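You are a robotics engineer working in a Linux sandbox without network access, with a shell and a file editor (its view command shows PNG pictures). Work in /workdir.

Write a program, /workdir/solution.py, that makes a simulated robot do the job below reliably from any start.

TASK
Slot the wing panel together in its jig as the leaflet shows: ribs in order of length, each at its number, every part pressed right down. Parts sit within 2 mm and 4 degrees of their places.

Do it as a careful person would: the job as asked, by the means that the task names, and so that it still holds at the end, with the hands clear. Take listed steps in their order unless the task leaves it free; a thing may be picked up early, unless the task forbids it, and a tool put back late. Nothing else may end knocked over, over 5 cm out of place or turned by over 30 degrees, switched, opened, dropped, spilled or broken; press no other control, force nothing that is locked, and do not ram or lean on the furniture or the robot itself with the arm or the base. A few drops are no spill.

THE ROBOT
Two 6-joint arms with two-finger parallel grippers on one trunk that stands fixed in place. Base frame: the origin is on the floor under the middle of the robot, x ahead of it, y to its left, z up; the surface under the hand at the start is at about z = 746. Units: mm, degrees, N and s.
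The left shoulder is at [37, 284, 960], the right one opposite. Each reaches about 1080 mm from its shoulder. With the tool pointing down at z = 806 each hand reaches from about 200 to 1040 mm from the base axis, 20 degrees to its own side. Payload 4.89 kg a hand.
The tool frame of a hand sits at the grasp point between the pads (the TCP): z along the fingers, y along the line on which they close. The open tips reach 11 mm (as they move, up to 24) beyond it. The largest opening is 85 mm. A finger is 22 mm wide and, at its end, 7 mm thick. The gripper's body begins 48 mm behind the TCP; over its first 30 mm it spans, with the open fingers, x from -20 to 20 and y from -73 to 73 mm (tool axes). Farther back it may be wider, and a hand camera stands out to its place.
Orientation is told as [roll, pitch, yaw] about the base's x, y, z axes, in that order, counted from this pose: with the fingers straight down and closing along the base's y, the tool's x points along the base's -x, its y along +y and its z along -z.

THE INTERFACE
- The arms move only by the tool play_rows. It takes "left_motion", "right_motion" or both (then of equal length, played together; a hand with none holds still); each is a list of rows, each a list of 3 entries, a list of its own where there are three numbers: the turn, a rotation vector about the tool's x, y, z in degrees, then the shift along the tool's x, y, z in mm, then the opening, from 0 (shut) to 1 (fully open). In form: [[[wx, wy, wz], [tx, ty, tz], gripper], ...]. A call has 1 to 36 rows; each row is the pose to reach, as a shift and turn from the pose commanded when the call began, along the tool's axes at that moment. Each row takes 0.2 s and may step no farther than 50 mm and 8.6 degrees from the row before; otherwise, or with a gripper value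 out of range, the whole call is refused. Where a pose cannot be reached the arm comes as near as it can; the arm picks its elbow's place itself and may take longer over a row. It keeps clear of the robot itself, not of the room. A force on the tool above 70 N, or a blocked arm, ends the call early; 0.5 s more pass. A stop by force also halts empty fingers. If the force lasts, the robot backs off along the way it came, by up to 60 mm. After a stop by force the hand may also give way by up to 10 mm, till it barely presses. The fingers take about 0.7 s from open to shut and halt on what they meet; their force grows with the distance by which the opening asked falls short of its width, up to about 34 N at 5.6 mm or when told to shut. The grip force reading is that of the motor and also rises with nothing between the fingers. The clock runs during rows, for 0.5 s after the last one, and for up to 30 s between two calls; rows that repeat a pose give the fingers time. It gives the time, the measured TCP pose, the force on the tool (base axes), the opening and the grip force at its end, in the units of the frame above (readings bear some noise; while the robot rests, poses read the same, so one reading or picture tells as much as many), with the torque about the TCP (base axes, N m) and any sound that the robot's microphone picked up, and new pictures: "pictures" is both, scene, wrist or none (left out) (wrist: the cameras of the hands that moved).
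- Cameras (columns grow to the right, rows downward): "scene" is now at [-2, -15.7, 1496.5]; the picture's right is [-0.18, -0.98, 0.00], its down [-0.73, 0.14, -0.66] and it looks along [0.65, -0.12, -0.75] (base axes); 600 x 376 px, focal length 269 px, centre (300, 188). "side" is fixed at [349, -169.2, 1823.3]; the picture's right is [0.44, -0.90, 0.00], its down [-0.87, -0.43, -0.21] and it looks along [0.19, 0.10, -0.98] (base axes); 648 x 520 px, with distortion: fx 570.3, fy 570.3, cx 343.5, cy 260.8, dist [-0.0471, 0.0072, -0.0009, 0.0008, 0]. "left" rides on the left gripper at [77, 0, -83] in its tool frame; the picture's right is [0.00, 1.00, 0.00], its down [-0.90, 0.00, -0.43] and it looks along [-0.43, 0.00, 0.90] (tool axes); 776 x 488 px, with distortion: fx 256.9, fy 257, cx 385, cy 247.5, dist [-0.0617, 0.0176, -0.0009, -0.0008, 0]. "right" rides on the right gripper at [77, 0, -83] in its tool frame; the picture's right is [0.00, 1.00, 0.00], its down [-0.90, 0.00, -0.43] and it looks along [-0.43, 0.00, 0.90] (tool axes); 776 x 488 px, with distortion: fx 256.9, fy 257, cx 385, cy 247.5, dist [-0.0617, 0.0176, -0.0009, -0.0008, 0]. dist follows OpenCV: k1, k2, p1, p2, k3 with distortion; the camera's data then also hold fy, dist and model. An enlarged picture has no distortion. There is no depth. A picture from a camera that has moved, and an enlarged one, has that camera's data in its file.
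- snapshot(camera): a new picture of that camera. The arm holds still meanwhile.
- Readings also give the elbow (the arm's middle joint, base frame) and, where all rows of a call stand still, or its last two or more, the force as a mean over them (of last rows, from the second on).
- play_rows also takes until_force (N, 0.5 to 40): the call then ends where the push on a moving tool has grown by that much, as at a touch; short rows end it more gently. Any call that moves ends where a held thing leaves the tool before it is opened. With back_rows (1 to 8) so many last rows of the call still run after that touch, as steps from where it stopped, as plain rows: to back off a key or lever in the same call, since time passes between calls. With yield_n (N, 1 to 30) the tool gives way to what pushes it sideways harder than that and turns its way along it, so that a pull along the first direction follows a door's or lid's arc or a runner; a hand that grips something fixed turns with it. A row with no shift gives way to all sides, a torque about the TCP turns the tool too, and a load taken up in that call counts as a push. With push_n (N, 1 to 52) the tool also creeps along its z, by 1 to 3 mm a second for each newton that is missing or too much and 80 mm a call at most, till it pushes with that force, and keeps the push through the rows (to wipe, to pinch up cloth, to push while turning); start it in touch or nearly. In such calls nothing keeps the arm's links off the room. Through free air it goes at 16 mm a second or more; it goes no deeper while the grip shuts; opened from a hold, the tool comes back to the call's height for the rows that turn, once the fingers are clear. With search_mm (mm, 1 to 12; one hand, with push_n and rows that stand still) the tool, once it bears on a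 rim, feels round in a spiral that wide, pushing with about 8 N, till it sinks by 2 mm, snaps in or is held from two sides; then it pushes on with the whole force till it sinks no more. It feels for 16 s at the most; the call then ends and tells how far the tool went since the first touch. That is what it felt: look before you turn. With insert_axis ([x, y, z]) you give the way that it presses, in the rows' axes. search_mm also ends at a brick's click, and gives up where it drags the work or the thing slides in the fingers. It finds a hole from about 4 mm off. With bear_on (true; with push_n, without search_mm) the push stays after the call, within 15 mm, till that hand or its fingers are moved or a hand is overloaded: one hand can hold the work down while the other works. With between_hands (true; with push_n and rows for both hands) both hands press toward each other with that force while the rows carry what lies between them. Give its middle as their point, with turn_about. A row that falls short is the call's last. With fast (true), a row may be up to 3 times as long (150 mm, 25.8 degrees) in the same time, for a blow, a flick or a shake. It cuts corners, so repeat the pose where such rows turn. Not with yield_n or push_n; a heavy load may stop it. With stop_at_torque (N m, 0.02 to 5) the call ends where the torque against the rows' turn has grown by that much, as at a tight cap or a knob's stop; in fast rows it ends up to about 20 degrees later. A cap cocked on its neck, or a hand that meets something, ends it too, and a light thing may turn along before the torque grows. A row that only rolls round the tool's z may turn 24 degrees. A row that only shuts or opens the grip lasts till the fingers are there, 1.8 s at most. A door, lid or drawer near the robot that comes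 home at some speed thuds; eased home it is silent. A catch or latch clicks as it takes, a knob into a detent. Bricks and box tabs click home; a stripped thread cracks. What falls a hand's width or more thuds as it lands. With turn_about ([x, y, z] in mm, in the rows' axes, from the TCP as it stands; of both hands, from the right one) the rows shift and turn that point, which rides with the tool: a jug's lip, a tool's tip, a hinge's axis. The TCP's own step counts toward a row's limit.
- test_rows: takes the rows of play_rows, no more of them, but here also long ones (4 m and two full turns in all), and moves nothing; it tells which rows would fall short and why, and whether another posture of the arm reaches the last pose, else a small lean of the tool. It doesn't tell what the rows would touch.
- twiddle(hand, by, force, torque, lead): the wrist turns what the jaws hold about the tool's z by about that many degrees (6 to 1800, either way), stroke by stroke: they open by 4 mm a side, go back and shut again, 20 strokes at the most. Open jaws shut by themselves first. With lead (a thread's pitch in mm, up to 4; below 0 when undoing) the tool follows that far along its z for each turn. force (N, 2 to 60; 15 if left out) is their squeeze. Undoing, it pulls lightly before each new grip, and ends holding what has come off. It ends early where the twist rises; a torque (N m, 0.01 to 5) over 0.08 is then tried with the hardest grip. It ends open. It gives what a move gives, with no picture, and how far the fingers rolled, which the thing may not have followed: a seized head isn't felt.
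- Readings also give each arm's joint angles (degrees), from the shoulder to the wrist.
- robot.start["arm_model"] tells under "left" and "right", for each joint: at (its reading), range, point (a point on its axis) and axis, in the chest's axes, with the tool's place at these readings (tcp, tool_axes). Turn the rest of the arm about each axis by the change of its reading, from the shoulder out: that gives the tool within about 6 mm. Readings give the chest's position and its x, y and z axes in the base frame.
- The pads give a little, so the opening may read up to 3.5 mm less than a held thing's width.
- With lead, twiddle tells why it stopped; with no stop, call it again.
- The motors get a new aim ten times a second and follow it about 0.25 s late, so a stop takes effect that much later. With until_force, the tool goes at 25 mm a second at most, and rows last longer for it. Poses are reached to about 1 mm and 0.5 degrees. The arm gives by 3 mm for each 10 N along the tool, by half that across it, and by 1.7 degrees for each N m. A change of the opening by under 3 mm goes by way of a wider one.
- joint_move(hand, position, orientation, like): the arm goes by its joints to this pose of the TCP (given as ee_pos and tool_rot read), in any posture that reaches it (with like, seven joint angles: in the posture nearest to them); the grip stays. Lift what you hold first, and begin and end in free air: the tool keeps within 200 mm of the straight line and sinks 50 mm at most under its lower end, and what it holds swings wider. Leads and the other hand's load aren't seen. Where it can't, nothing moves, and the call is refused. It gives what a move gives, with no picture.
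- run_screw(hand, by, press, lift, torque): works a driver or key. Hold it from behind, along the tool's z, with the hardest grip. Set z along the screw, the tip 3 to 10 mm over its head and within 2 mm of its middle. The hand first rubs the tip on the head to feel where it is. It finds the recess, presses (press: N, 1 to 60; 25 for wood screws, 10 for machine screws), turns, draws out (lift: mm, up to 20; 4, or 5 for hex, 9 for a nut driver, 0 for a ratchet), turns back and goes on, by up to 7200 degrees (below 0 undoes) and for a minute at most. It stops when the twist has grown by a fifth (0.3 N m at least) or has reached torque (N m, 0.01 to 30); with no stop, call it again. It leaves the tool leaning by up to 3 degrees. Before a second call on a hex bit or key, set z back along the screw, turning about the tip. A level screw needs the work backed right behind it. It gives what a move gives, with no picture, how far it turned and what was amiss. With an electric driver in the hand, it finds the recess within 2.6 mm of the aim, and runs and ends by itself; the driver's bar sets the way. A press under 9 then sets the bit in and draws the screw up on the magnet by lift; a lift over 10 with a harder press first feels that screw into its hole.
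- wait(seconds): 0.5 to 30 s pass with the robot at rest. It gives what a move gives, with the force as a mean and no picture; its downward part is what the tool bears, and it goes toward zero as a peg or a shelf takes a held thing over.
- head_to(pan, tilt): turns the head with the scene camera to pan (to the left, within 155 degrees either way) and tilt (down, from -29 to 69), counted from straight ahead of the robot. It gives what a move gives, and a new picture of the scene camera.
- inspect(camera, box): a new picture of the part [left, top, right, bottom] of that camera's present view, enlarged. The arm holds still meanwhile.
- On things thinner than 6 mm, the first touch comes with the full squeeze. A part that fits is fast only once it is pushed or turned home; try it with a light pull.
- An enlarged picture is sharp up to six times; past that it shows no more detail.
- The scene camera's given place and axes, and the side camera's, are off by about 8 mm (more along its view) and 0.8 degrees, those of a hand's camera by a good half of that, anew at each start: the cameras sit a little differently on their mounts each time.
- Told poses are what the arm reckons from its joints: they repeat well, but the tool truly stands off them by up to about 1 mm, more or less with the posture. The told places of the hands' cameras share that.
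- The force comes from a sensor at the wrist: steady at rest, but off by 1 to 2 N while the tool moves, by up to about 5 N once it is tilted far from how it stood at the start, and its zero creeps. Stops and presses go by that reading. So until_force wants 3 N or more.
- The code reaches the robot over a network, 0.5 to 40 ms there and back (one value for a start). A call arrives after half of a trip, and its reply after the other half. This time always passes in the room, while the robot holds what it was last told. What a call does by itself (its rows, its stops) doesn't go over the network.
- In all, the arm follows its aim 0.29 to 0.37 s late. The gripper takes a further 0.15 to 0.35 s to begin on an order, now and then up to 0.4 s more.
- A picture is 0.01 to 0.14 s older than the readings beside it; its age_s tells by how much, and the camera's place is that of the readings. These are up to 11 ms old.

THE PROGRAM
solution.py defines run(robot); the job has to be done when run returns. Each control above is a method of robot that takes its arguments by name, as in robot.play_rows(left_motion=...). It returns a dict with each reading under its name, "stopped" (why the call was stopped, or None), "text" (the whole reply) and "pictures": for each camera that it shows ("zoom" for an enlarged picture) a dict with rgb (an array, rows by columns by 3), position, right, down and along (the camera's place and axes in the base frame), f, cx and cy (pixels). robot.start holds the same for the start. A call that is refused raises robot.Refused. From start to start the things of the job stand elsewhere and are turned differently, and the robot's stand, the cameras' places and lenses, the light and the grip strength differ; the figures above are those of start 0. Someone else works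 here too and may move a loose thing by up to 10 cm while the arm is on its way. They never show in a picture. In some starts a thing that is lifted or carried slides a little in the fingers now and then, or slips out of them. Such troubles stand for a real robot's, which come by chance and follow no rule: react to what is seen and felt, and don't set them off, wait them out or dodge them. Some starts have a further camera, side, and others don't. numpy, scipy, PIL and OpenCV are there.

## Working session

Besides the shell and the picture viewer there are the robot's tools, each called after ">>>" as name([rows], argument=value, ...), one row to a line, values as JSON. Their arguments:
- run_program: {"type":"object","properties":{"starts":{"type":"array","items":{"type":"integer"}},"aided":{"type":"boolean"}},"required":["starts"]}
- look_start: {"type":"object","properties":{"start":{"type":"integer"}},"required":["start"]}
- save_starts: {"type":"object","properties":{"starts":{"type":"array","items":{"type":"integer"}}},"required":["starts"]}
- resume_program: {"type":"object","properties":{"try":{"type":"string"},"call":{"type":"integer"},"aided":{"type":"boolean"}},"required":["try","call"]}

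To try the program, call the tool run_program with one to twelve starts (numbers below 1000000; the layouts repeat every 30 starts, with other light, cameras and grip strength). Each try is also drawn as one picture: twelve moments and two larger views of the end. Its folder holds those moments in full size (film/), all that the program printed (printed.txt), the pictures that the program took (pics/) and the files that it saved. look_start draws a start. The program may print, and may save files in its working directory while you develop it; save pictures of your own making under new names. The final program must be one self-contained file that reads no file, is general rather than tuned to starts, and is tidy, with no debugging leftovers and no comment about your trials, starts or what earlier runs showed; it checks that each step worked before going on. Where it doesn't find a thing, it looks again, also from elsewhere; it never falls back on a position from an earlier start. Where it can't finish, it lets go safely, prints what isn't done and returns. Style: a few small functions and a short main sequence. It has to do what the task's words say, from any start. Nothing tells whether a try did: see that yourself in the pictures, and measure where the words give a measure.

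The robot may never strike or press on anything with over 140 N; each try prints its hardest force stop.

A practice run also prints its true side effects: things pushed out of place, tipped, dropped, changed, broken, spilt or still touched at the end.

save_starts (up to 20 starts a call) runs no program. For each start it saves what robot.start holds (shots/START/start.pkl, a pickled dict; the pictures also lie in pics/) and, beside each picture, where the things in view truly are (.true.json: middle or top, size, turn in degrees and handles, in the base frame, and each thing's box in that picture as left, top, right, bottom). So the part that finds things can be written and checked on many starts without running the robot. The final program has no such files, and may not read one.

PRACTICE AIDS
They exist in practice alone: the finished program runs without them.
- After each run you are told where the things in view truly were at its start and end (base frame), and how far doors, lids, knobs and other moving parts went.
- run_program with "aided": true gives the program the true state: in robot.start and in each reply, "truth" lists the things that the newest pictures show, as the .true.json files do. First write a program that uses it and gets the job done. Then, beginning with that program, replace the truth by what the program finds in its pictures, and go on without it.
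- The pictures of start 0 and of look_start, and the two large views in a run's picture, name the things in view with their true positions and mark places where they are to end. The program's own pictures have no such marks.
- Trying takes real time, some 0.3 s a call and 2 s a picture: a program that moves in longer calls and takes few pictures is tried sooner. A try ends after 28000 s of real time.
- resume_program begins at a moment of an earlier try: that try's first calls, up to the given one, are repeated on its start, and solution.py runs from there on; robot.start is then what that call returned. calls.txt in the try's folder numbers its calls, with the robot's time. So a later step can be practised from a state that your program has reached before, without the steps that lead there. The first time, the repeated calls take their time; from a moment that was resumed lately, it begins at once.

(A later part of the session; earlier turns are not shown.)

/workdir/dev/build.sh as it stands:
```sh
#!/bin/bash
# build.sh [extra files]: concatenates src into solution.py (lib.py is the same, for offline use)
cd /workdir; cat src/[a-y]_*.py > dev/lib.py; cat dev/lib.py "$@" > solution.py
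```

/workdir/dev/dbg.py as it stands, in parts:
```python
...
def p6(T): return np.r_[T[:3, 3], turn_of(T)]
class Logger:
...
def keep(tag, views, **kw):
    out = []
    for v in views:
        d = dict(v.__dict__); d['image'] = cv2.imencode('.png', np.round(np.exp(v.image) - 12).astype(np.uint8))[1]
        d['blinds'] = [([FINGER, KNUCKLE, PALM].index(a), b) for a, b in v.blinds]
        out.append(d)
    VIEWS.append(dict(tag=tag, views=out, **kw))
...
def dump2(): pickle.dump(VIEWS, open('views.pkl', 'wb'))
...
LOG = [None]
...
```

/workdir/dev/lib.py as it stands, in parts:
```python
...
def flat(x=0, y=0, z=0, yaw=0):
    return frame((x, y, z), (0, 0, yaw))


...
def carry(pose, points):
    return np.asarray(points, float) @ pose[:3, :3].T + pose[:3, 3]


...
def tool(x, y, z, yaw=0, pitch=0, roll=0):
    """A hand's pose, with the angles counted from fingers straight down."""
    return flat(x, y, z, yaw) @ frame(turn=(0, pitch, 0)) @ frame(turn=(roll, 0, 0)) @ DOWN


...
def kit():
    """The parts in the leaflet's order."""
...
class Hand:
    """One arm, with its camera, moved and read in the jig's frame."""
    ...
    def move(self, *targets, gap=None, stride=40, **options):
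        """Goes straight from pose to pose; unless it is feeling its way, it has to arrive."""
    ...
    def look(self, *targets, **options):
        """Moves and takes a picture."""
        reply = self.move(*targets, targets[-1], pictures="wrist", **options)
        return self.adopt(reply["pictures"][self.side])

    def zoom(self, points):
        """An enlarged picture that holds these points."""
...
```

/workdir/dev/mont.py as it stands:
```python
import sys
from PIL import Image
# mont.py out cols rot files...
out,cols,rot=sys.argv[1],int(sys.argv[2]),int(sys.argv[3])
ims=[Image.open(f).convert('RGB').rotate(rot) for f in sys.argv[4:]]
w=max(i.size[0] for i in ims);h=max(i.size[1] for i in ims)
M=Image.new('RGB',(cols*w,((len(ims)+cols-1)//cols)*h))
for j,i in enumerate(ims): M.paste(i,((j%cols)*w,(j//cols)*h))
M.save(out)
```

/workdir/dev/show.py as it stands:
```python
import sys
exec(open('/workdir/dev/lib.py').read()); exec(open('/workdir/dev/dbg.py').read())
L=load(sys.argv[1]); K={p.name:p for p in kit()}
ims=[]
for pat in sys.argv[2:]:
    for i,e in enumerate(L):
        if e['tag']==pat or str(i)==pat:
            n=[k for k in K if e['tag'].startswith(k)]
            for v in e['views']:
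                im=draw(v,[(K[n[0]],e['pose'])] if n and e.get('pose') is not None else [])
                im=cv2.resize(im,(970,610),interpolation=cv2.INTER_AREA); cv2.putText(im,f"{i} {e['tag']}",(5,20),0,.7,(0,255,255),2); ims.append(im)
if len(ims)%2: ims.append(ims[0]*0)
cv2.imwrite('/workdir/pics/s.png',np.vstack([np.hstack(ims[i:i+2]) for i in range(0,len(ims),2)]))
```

>>> run_program(starts=[27,26,21,3], aided=true)

```text
start 27: the program ran to its end; ended at 571 s after 286 calls; force stops 0; side effects: none; picture: runs/017_start27/film.png
truly, at the start (base frame, mm): wing rib middle [609.0, 413.0, 766.0], turned -90.0 degrees; wing rib middle [591.0, 386.0, 764.0], turned -90.0 degrees; wing rib middle [622.0, 359.0, 767.0], turned -90.0 degrees; wing rib middle [600.0, 332.0, 765.0], turned -90.0 degrees; wing rib middle [586.0, 305.0, 763.0], turned -90.0 degrees; wing rib middle [613.0, 278.0, 766.0], turned -90.0 degrees; wing rib middle [595.0, 251.0, 764.0], turned -90.0 degrees; wing rib middle [618.0, 224.0, 767.0], turned -90.0 degrees; wing rib middle [604.0, 197.0, 765.0], turned -90.0 degrees; main spar middle [660.0, -262.0, 761.0], turned 0.0 degrees; rear spar middle [589.0, -78.0, 758.0], turned 155.0 degrees; top spar middle [655.0, -235.0, 750.0], turned 0.0 degrees; leading edge strip middle [718.0, -481.0, 746.0], turned 10.0 degrees; trailing edge strip middle [660.0, -396.0, 756.0], turned 0.0 degrees; yellow video plug middle [679.0, 495.0, 746.0], turned -90.0 degrees; yellow video lead middle [586.0, 519.0, 743.0]
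truly, at the end (base frame, mm): wing rib middle [612.0, 7.0, 765.0], turned -90.0 degrees; wing rib middle [594.0, -145.0, 764.0], turned -90.0 degrees; wing rib middle [626.0, 122.0, 767.0], turned -90.0 degrees; wing rib middle [603.0, -69.0, 765.0], turned -90.0 degrees; wing rib middle [589.0, -183.0, 763.0], turned -90.0 degrees; wing rib middle [617.0, 46.0, 766.0], turned -90.0 degrees; wing rib middle [598.0, -106.0, 764.0], turned -90.0 degrees; wing rib middle [622.0, 84.0, 767.0], turned -90.0 degrees; wing rib middle [608.0, -31.0, 765.0], turned -90.0 degrees; main spar middle [564.0, -31.0, 761.0], turned -90.0 degrees; rear spar middle [610.0, -31.0, 758.0], turned 90.0 degrees; top spar middle [586.0, -29.0, 773.0], turned -90.0 degrees; leading edge strip middle [535.0, -30.0, 758.0], turned -90.0 degrees; trailing edge strip middle [684.0, -31.0, 756.0], turned -103.0 degrees; yellow video lead middle [586.0, 519.0, 743.0]; yellow video plug middle [679.0, 495.0, 746.0], turned -90.0 degrees

start 26: the program ran to its end; ended at 672 s after 315 calls; force stops 0; side effects: none; picture: runs/017_start26/film.png
truly, at the start (base frame, mm): wing rib middle [659.0, 413.0, 766.0], turned -90.0 degrees; wing rib middle [641.0, 386.0, 764.0], turned -90.0 degrees; wing rib middle [672.0, 359.0, 767.0], turned -90.0 degrees; wing rib middle [650.0, 332.0, 765.0], turned -90.0 degrees; wing rib middle [636.0, 305.0, 763.0], turned -90.0 degrees; wing rib middle [663.0, 278.0, 766.0], turned -90.0 degrees; wing rib middle [645.0, 251.0, 764.0], turned -90.0 degrees; wing rib middle [668.0, 224.0, 767.0], turned -90.0 degrees; wing rib middle [654.0, 197.0, 765.0], turned -90.0 degrees; main spar middle [710.0, -262.0, 761.0], turned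 0.0 degrees; rear spar middle [677.0, -186.0, 758.0], turned -3.0 degrees; top spar middle [710.0, -324.0, 762.0], turned 0.0 degrees; leading edge strip middle [772.0, -471.0, 746.0], turned -5.0 degrees; trailing edge strip middle [710.0, -396.0, 756.0], turned 0.0 degrees; yellow video plug middle [729.0, 495.0, 746.0], turned -90.0 degrees; yellow video lead middle [636.0, 519.0, 743.0]
truly, at the end (base frame, mm): wing rib middle [663.0, 8.0, 765.0], turned -90.0 degrees; wing rib middle [645.0, -144.0, 764.0], turned -89.0 degrees; wing rib middle [677.0, 122.0, 767.0], turned -90.0 degrees; wing rib middle [654.0, -68.0, 765.0], turned -90.0 degrees; wing rib middle [640.0, -182.0, 763.0], turned -89.0 degrees; wing rib middle [667.0, 46.0, 766.0], turned -90.0 degrees; wing rib middle [649.0, -106.0, 764.0], turned -89.0 degrees; wing rib middle [672.0, 84.0, 767.0], turned -90.0 degrees; wing rib middle [658.0, -30.0, 765.0], turned -90.0 degrees; main spar middle [614.0, -31.0, 761.0], turned 90.0 degrees; rear spar middle [660.0, -30.0, 758.0], turned 90.0 degrees; top spar middle [637.0, -30.0, 773.0], turned -90.0 degrees; leading edge strip middle [585.0, -30.0, 758.0], turned -90.0 degrees; trailing edge strip middle [734.0, -31.0, 756.0], turned -103.0 degrees; yellow video lead middle [636.0, 519.0, 743.0]; yellow video plug middle [729.0, 495.0, 746.0], turned -90.0 degrees

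start 21: the program ran to its end; ended at 405 s after 196 calls; force stops 0; side effects: none; picture: runs/017_start21/film.png
truly, at the start (base frame, mm): wing rib middle [659.0, 313.0, 766.0], turned -90.0 degrees; wing rib middle [641.0, 286.0, 764.0], turned -90.0 degrees; wing rib middle [672.0, 259.0, 767.0], turned -90.0 degrees; wing rib middle [650.0, 232.0, 765.0], turned -90.0 degrees; wing rib middle [636.0, 205.0, 763.0], turned -90.0 degrees; wing rib middle [663.0, 178.0, 766.0], turned -90.0 degrees; wing rib middle [645.0, 151.0, 764.0], turned -90.0 degrees; wing rib middle [667.0, 124.0, 767.0], turned -90.0 degrees; wing rib middle [654.0, 97.0, 765.0], turned -90.0 degrees; main spar middle [710.0, -362.0, 761.0], turned 0.0 degrees; rear spar middle [710.0, -393.0, 758.0], turned 0.0 degrees; top spar middle [710.0, -424.0, 762.0], turned 0.0 degrees; leading edge strip middle [611.0, -206.0, 758.0], turned 174.0 degrees; trailing edge strip middle [710.0, -496.0, 756.0], turned 0.0 degrees; yellow video plug middle [729.0, 395.0, 746.0], turned -90.0 degrees; yellow video lead middle [636.0, 419.0, 743.0]
truly, at the end (base frame, mm): wing rib middle [663.0, -92.0, 765.0], turned -90.0 degrees; wing rib middle [641.0, 286.0, 764.0], turned -90.0 degrees; wing rib middle [676.0, 22.0, 767.0], turned -90.0 degrees; wing rib middle [650.0, 232.0, 765.0], turned -90.0 degrees; wing rib middle [636.0, 205.0, 763.0], turned -90.0 degrees; wing rib middle [667.0, -54.0, 766.0], turned -90.0 degrees; wing rib middle [645.0, 151.0, 764.0], turned -90.0 degrees; wing rib middle [671.0, -16.0, 767.0], turned -90.0 degrees; wing rib middle [654.0, 97.0, 767.0], turned -88.0 degrees; main spar middle [614.0, -130.0, 761.0], turned 90.0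 degrees; rear spar middle [660.0, -130.0, 758.0], turned -90.0 degrees; top spar middle [710.0, -424.0, 762.0], turned 0.0 degrees; leading edge strip middle [585.0, -130.0, 758.0], turned -90.0 degrees; trailing edge strip middle [734.0, -130.0, 756.0], turned -103.0 degrees; yellow video lead middle [636.0, 419.0, 743.0]; yellow video plug middle [729.0, 395.0, 746.0], turned -90.0 degrees

start 3: the program ran to its end; ended at 600 s after 297 calls; force stops 0; side effects: none; picture: runs/017_start3/film.png
truly, at the start (base frame, mm): wing rib middle [609.0, 363.0, 766.0], turned -90.0 degrees; wing rib middle [591.0, 336.0, 764.0], turned -90.0 degrees; wing rib middle [622.0, 309.0, 767.0], turned -90.0 degrees; wing rib middle [600.0, 282.0, 765.0], turned -90.0 degrees; wing rib middle [586.0, 255.0, 763.0], turned -90.0 degrees; wing rib middle [613.0, 228.0, 766.0], turned -90.0 degrees; wing rib middle [595.0, 201.0, 764.0], turned -90.0 degrees; wing rib middle [618.0, 174.0, 767.0], turned -90.0 degrees; wing rib middle [604.0, 147.0, 765.0], turned -90.0 degrees; main spar middle [660.0, -312.0, 761.0], turned 0.0 degrees; rear spar middle [568.0, -142.0, 758.0], turned 40.0 degrees; top spar middle [660.0, -374.0, 762.0], turned 0.0 degrees; leading edge strip middle [660.0, -407.0, 758.0], turned 0.0 degrees; trailing edge strip middle [660.0, -446.0, 756.0], turned 0.0 degrees; yellow video plug middle [679.0, 445.0, 746.0], turned -90.0 degrees; yellow video lead middle [586.0, 469.0, 743.0]
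truly, at the end (base frame, mm): wing rib middle [612.0, -42.0, 765.0], turned -90.0 degrees; wing rib middle [594.0, -194.0, 764.0], turned -90.0 degrees; wing rib middle [625.0, 72.0, 767.0], turned -90.0 degrees; wing rib middle [603.0, -118.0, 765.0], turned -90.0 degrees; wing rib middle [589.0, -232.0, 763.0], turned -90.0 degrees; wing rib middle [616.0, -4.0, 766.0], turned -90.0 degrees; wing rib middle [599.0, -156.0, 764.0], turned -90.0 degrees; wing rib middle [621.0, 34.0, 767.0], turned -90.0 degrees; wing rib middle [608.0, -80.0, 765.0], turned -90.0 degrees; main spar middle [564.0, -80.0, 761.0], turned 90.0 degrees; rear spar middle [610.0, -80.0, 758.0], turned 90.0 degrees; top spar middle [585.0, -79.0, 773.0], turned -90.0 degrees; leading edge strip middle [535.0, -80.0, 758.0], turned -90.0 degrees; trailing edge strip middle [684.0, -81.0, 756.0], turned -103.0 degrees; yellow video lead middle [586.0, 469.0, 743.0]; yellow video plug middle [679.0, 445.0, 746.0], turned -90.0 degrees
```

```bash
cd /workdir; cat > dev/sum.py <<'E'
import sys,re,numpy as np
for d in sys.argv[1:]:
    print('==',d); n={}
    for l in open(d+'/printed.txt'):
        l=l.rstrip()
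        if not l.strip() or l.startswith(('left cal','right cal')): continue
        m=re.match(r'\s*(\d+)\s+(\d+) (.*?) (look|held|down|search|press|after|blocked)\s+\[(.*)\](.*)',l)
        if not m: print(l[:170]); continue
        k=m[4]; v=np.array(m[5].split(),float); sh=[float(a) for a in m[6].split()]
        n[k]=n.get(k,0)+1
        odd={'look':lambda:abs(v[:2]).max()>2.5 or sh[0]<.85,'held':lambda:abs(v[0])>2 or abs(v[2])>1.5 or abs(v[4])>.7 or min(sh)<.72,'down':lambda:v[2]>10.5,'search':lambda:v[2]>1.5,'press':lambda:False,
             'after':lambda:abs(v[:3]).max()>1.1 or min(sh)<.68,'blocked':lambda:True}[k]()
        if odd: print(l[:130])
    print(n)
E
python dev/sum.py runs/017*
```

```text
== runs/017_start21
JIG [589.54, -131.22, 752.74] 0.138 [590.83, -129.9, 752.43] 0.042
  19    64 leading edge look      [ 0.11 -1.32  0.    0.    0.    0.5 ] 0.77 0.86
TROUBLE 28 the left arm did not get where it was sent
TROUBLE 59 the rear spar slipped out of the fingers
   [60 t=144.1] stopped in row 1 (right hand): the held thing left the tool; the commanded pose is now the measured one []
TROUBLE 60 the left arm did not get where it was sent
TROUBLE 187 the rib 5 slipped out of the fingers
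   [188 t=382.7] stopped in row 2 (left hand): the held thing left the tool; the commanded pose is now the measured one []
TROUBLE 188 the left arm did not get where it was sent
  CHANGED rib 5 [ 42.27 226.88  -0.74] 0 -> [ 42.92 227.34  -3.74] 2 7 [749.0, 785.0]
END ['rib 5', 'rib 6', 'rib 7', 'rib 8', 'rib 9', 'top spar']
{'look': 22, 'held': 8, 'down': 8, 'press': 8, 'after': 8, 'search': 2}
== runs/017_start26
JIG [590.26, -29.57, 752.09] 0.072 [589.17, -30.39, 752.28] 0.037
TROUBLE 28 the left arm did not get where it was sent
  93   195 trailing edge held     [-4.16 -0.24  0.08 -0.1  -0.03 -0.04] 0.91 0.48
TROUBLE 93 the trailing edge was not recognised in the fingers
 108   234 trailing edge look     [-0.   -2.32  0.    0.    0.    0.48] 0.47 0.00
TROUBLE 108 the trailing edge is no longer where it was
  CHANGED trailing edge [-99.75   1.4  -12.09] 90 -> [-82.17  72.67 -12.09] 90 0 [740.0, 748.0]
 147   329 rib 1 search           [ 1.65 -0.39  6.21  0.35  0.32 -0.02]
 263   550 rib 8 held             [-0.79 -0.14 -0.03 -0.1   0.85 -0.26] 0.78 0.89
 302   628 top spar down          [-0.31 -0.55 13.08  0.15 -0.47  0.45]
END []
{'look': 34, 'held': 15, 'down': 15, 'press': 14, 'after': 14, 'search': 9}
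== runs/017_start27
JIG [539.37, -29.35, 751.7] -0.173 [539.85, -30.57, 751.95] -0.048
TROUBLE 28 the left arm did not get where it was sent
END []
{'look': 30, 'held': 14, 'down': 14, 'search': 7, 'press': 14, 'after': 14}
== runs/017_start3
JIG [541.05, -79.1, 752.34] -0.15 [539.12, -79.58, 752.14] -0.259
TROUBLE 28 the left arm did not get where it was sent
  76   189 leading edge look      [-1.25  0.14  0.    0.    0.   -0.23] 0.80 0.88
 103   236 trailing edge held     [ 3.12 -0.72  0.34 -0.15  0.06 -0.15] 0.92 0.71
 115   261 trailing edge after    [ 0.72  0.14 -0.   -0.4  -0.   -0.26] 0.97 0.57
 129   303 rib 1 search           [ 0.46 -0.16  6.29 -0.3  -0.42 -0.3 ]
 193   402 rib 5 held             [-0.74  0.45 -0.89 -0.    2.76 -0.28] 0.81 0.99
 211   436 rib 6 held             [-1.11  0.32 -1.9  -0.35  2.54 -0.28] 0.81 0.99
 246   491 rib 8 held             [-0.8   0.5   0.45 -0.25 -0.02  0.2 ] 0.65 0.88
 264   534 rib 9 held             [-1.61  0.4   1.07 -0.25  1.68 -0.21] 0.61 0.87
  CHANGED trailing edge [144.22   0.73  -0.  ] 76 -> [142.96  -1.53  -0.34] 77 0 [752.0, 760.0]
  CHANGED rib 1 [ 46.87 151.75  -0.07] 0 -> [ 43.45 151.21  -0.34] 0 0 [752.0, 782.0]
  CHANGED rib 2 [ 46.46 113.57   0.27] 0 -> [ 44.05 113.21  -0.34] 0 0 [752.0, 781.0]
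  CHANGED rib 3 [46.69 76.05  0.32] 0 -> [43.65 75.21 -0.34] 0 0 [752.0, 780.0]
END ['trailing edge', 'rib 1', 'rib 2', 'rib 3']
{'look': 30, 'held': 14, 'down': 15, 'press': 14, 'after': 14, 'search': 9}
```

```bash
cd /workdir; grep -v "^ *$" runs/017_start21/printed.txt | sed -n '12,26p;62,90p' | cut -c1-150; sed -n '55,61p;183,189p' runs/017_start21/calls.txt; cd dev; python show.py ../runs/017_start26 "trailing edge held" "trailing edge look"
```

```text
  54   133 main spar after        [ 0.05  0.13 -0.   -0.15  0.    0.04] 0.93 0.86
  55   137 rear spar look         [0.51 1.32 0.   0.   0.   0.09] 1.00 0.84
  56   139 rear spar look         [ 0.   -0.08  0.    0.    0.    0.05] 1.00 0.92
TROUBLE 59 the rear spar slipped out of the fingers
   [60 t=144.1] stopped in row 1 (right hand): the held thing left the tool; the commanded pose is now the measured one []
TROUBLE 60 the left arm did not get where it was sent
  70   169 rear spar look         [-0.46  0.97  0.    0.    0.    0.2 ] 1.00 0.90
  71   171 rear spar look         [ 0.    0.17  0.    0.    0.   -0.01] 1.00 0.90
  77   180 rear spar held         [-0.56  0.72  1.02 -0.35 -0.06  0.36] 0.94 0.85
  79   184 rear spar down         [ 0.19 -0.22  0.08  0.05  0.04  0.02]
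  80   186 rear spar press        [ 0.25 -0.36 -0.02 -0.05  0.14  0.02]
  83   189 rear spar after        [ 0.57 -0.37  0.23  0.25 -0.    0.06] 0.95 0.84
  85   198 leading edge look      [1.11 0.18 0.   0.   0.   0.56] 1.00 1.00
  86   200 leading edge look      [-0.   -0.05  0.    0.    0.    0.06] 0.98 0.00
  93   214 leading edge held      [-1.79  0.88  1.12 -0.4  -0.02 -0.04] 1.00 1.00
 183   374 rib 5 look             [-0.63 -1.23  0.    0.    0.    0.2 ] 1.00 1.00
 184   377 rib 5 look             [ 0.   -0.03  0.    0.    0.   -0.03] 1.00 1.00
TROUBLE 187 the rib 5 slipped out of the fingers
   [188 t=382.7] stopped in row 2 (left hand): the held thing left the tool; the commanded pose is now the measured one []
TROUBLE 188 the left arm did not get where it was sent
  CHANGED rib 5 [ 42.27 226.88  -0.74] 0 -> [ 42.92 227.34  -3.74] 2 7 [749.0, 785.0]
END ['rib 5', 'rib 6', 'rib 7', 'rib 8', 'rib 9', 'top spar']
55 136.7 s play_rows
56 138.6 s play_rows
57 140.3 s play_rows
58 141.9 s play_rows
59 143.4 s play_rows
60 144.1 s play_rows
61 147.2 s play_rows
183 374.4 s play_rows
184 376.7 s play_rows
185 378.8 s play_rows
186 380.3 s play_rows
187 381.9 s play_rows
188 382.7 s play_rows
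189 385.0 s play_rows
```

View /workdir/pics/s.png

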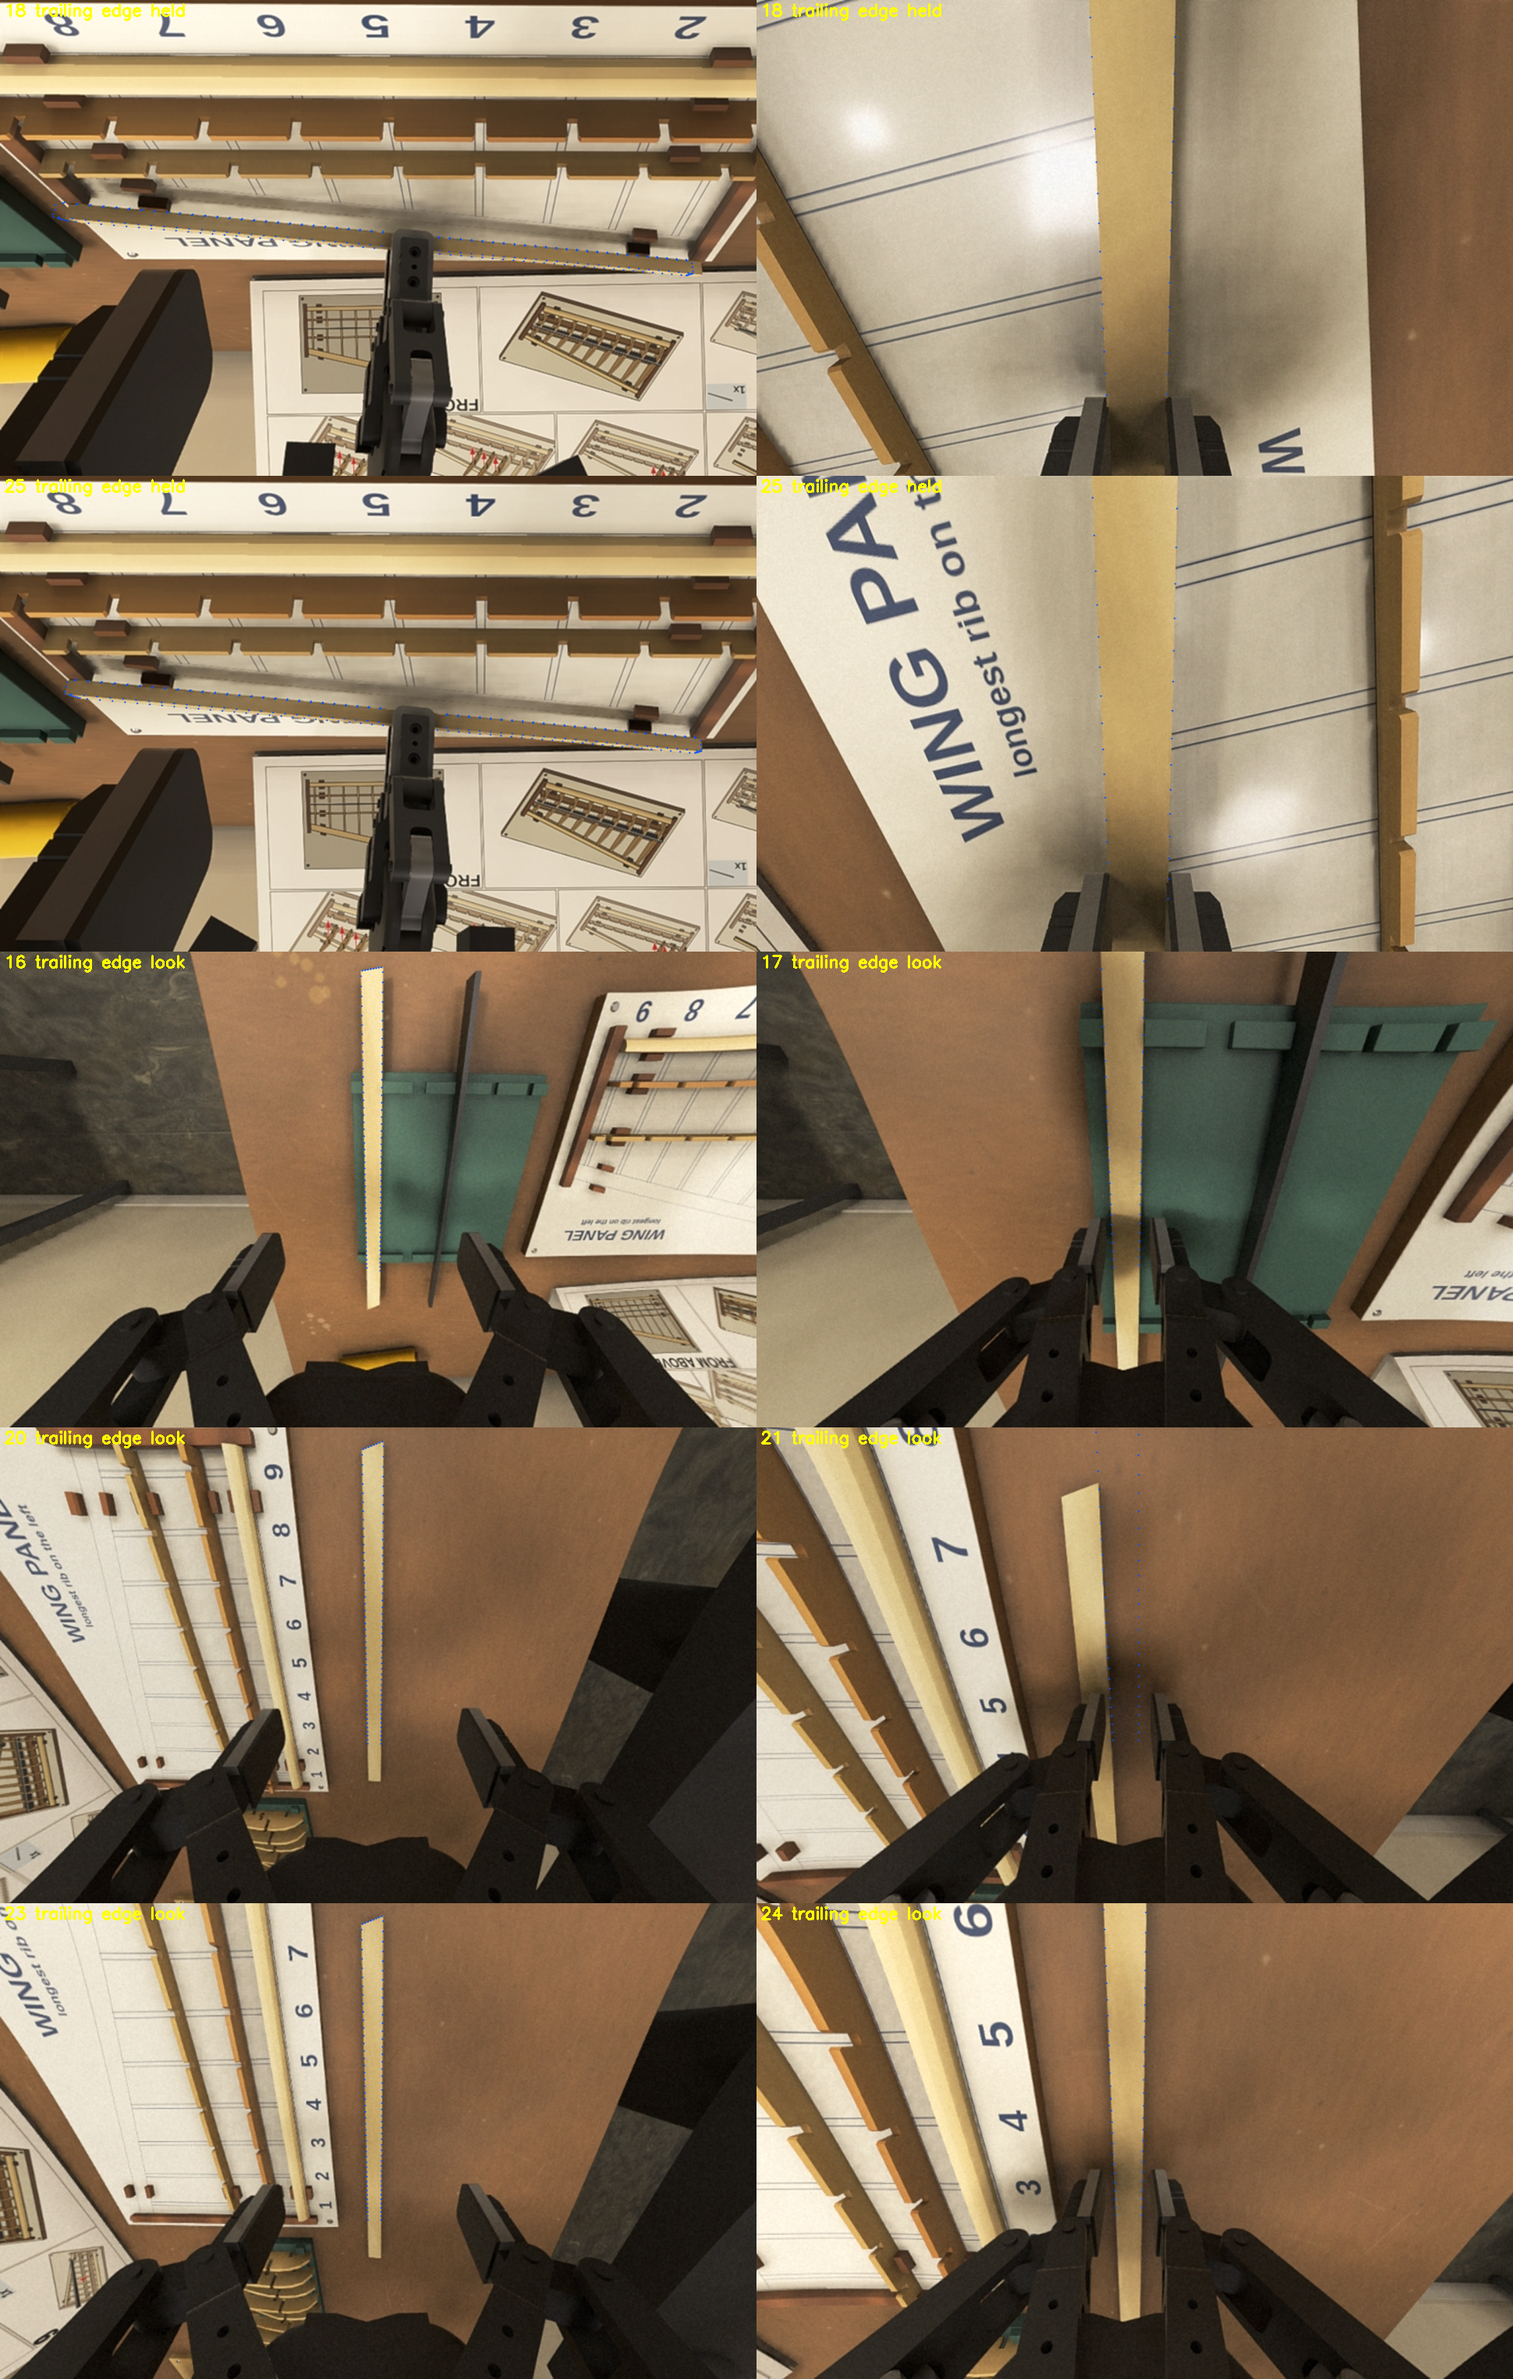

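```bash
cd /workdir; ls runs/017_start21/pics/*.png | tail -7; python dev/mont.py pics/m.png 2 0 $(ls runs/017_start21/pics/*left.png | tail -1) $(ls runs/017_start21/film/*.png | sed -n 3p) ; python - <<'E'
from PIL import Image
import glob
f=sorted(glob.glob('/workdir/runs/017_start21/pics/*left.png'))[-1]
a=Image.open(f).crop((250,80,520,290)).resize((1080,840),Image.LANCZOS)
fl=sorted(glob.glob('/workdir/runs/017_start21/film/*.png')); print(fl)
b=Image.open(fl[7]); print(b.size)
M=Image.new('RGB',(1080+b.size[0],840)); M.paste(a,(0,0)); M.paste(b,(1080,0)); M.save('/workdir/pics/m.png')
E
```

```text
runs/017_start21/pics/217_zoom.png
runs/017_start21/pics/219_left.png
runs/017_start21/pics/220_left.png
runs/017_start21/pics/227_right.png
runs/017_start21/pics/228_right.png
runs/017_start21/pics/230_right.png
runs/017_start21/pics/231_left.png
['/workdir/runs/017_start21/film/00_0s.png', '/workdir/runs/017_start21/film/01_30s.png', '/workdir/runs/017_start21/film/02_53s.png', '/workdir/runs/017_start21/film/03_79s.png', '/workdir/runs/017_start21/film/04_97s.png', '/workdir/runs/017_start21/film/05_123s.png', '/workdir/runs/017_start21/film/06_147s.png', '/workdir/runs/017_start21/film/07_186s.png', '/workdir/runs/017_start21/film/08_223s.png', '/workdir/runs/017_start21/film/09_276s.png', '/workdir/runs/017_start21/film/10_339s.png', '/workdir/runs/017_start21/film/11_405s.png']
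(640, 400)
```

View /workdir/pics/m.png

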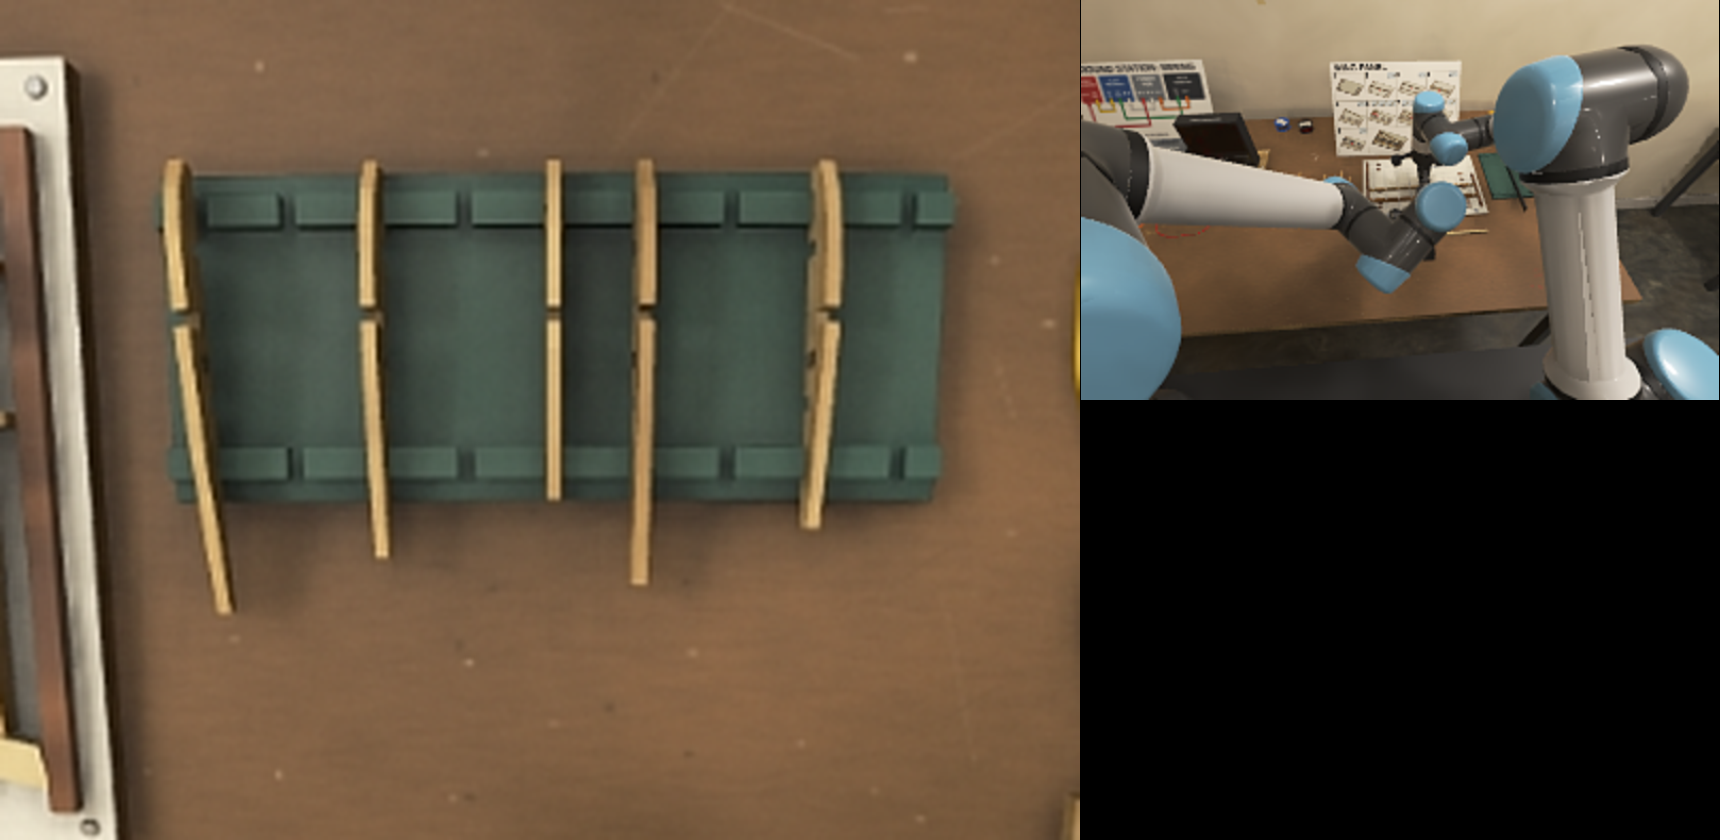

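```bash
cd /workdir
cat > dev/x1.py <<'E'
def run(robot):
    robot = LOG[0] = Logger(robot)
    L, R = Hand(robot, 'left', flat(589.17, -30.39, 752.28, .037)), Hand(robot, 'right', flat(590.26, -29.57, 752.09, .072))
    L.other, R.other = R, L
    R.gap = 0
    v = L.look(L.pose); L.focal, L.centre, L.size = v.focal, v.centre, np.array(v.image.shape[1::-1])
    part = kit()[3]
    for post in (tool(-10, 40, 150, 0, -35), tool(10, 60, 190, -10, -25), tool(30, 110, 200, -25, -20), tool(50, 150, 180, -40, -15)):
        try: L.move(post)
        except Trouble as e: print(e, p6(inv(post) @ L.pose))
        v = L.zoom(carry(flat(z=14) @ part.place, part.points)); keep('x', [v])
    dump2()
E
dev/build.sh dev/dbg.py dev/x1.py; sed -n 88,94p runs/017_start26/calls.txt
```

```text
88 187.1 s play_rows
89 188.5 s play_rows
90 190.0 s play_rows
91 194.7 s play_rows
92 194.7 s inspect
93 194.8 s inspect
94 198.0 s play_rows
```

>>> resume_program(try="017_start26", call=91)

```text
start 26: the program ran to its end; ended at 202 s after 9 calls; force stops 0; side effects: wg trail is still touched; picture: runs/018_start26/film.png
truly, at the start (base frame, mm): wing rib middle [659.0, 413.0, 766.0], turned -90.0 degrees; wing rib middle [641.0, 386.0, 764.0], turned -90.0 degrees; wing rib middle [672.0, 359.0, 767.0], turned -90.0 degrees; wing rib middle [650.0, 332.0, 765.0], turned -90.0 degrees; wing rib middle [636.0, 305.0, 763.0], turned -90.0 degrees; wing rib middle [663.0, 278.0, 766.0], turned -90.0 degrees; wing rib middle [645.0, 251.0, 764.0], turned -90.0 degrees; wing rib middle [668.0, 224.0, 767.0], turned -90.0 degrees; wing rib middle [654.0, 197.0, 765.0], turned -90.0 degrees; main spar middle [710.0, -262.0, 761.0], turned 0.0 degrees; rear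 spar middle [677.0, -186.0, 758.0], turned -3.0 degrees; top spar middle [710.0, -324.0, 762.0], turned 0.0 degrees; leading edge strip middle [772.0, -471.0, 746.0], turned -5.0 degrees; trailing edge strip middle [710.0, -396.0, 756.0], turned 0.0 degrees; yellow video plug middle [729.0, 495.0, 746.0], turned -90.0 degrees; yellow video lead middle [636.0, 519.0, 743.0]
truly, at the end (base frame, mm): wing rib middle [659.0, 413.0, 766.0], turned -90.0 degrees; wing rib middle [641.0, 386.0, 764.0], turned -90.0 degrees; wing rib middle [672.0, 359.0, 767.0], turned -90.0 degrees; wing rib middle [650.0, 332.0, 765.0], turned -90.0 degrees; wing rib middle [636.0, 305.0, 763.0], turned -90.0 degrees; wing rib middle [663.0, 278.0, 766.0], turned -90.0 degrees; wing rib middle [645.0, 251.0, 764.0], turned -90.0 degrees; wing rib middle [668.0, 224.0, 767.0], turned -90.0 degrees; wing rib middle [654.0, 197.0, 765.0], turned -90.0 degrees; main spar middle [614.0, -30.0, 761.0], turned 90.0 degrees; rear spar middle [660.0, -30.0, 758.0], turned 90.0 degrees; top spar middle [710.0, -324.0, 762.0], turned 0.0 degrees; leading edge strip middle [585.0, -30.0, 758.0], turned -90.0 degrees; trailing edge strip middle [735.0, -29.0, 770.0], turned -103.0 degrees; leaflet middle [947.0, 64.0, 873.0], turned -86.0 degrees; yellow video plug middle [729.0, 495.0, 746.0], turned -90.0 degrees
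```

```bash
cd /workdir/dev; python show.py ../runs/018_start26 x
```

```text
(no output)
```

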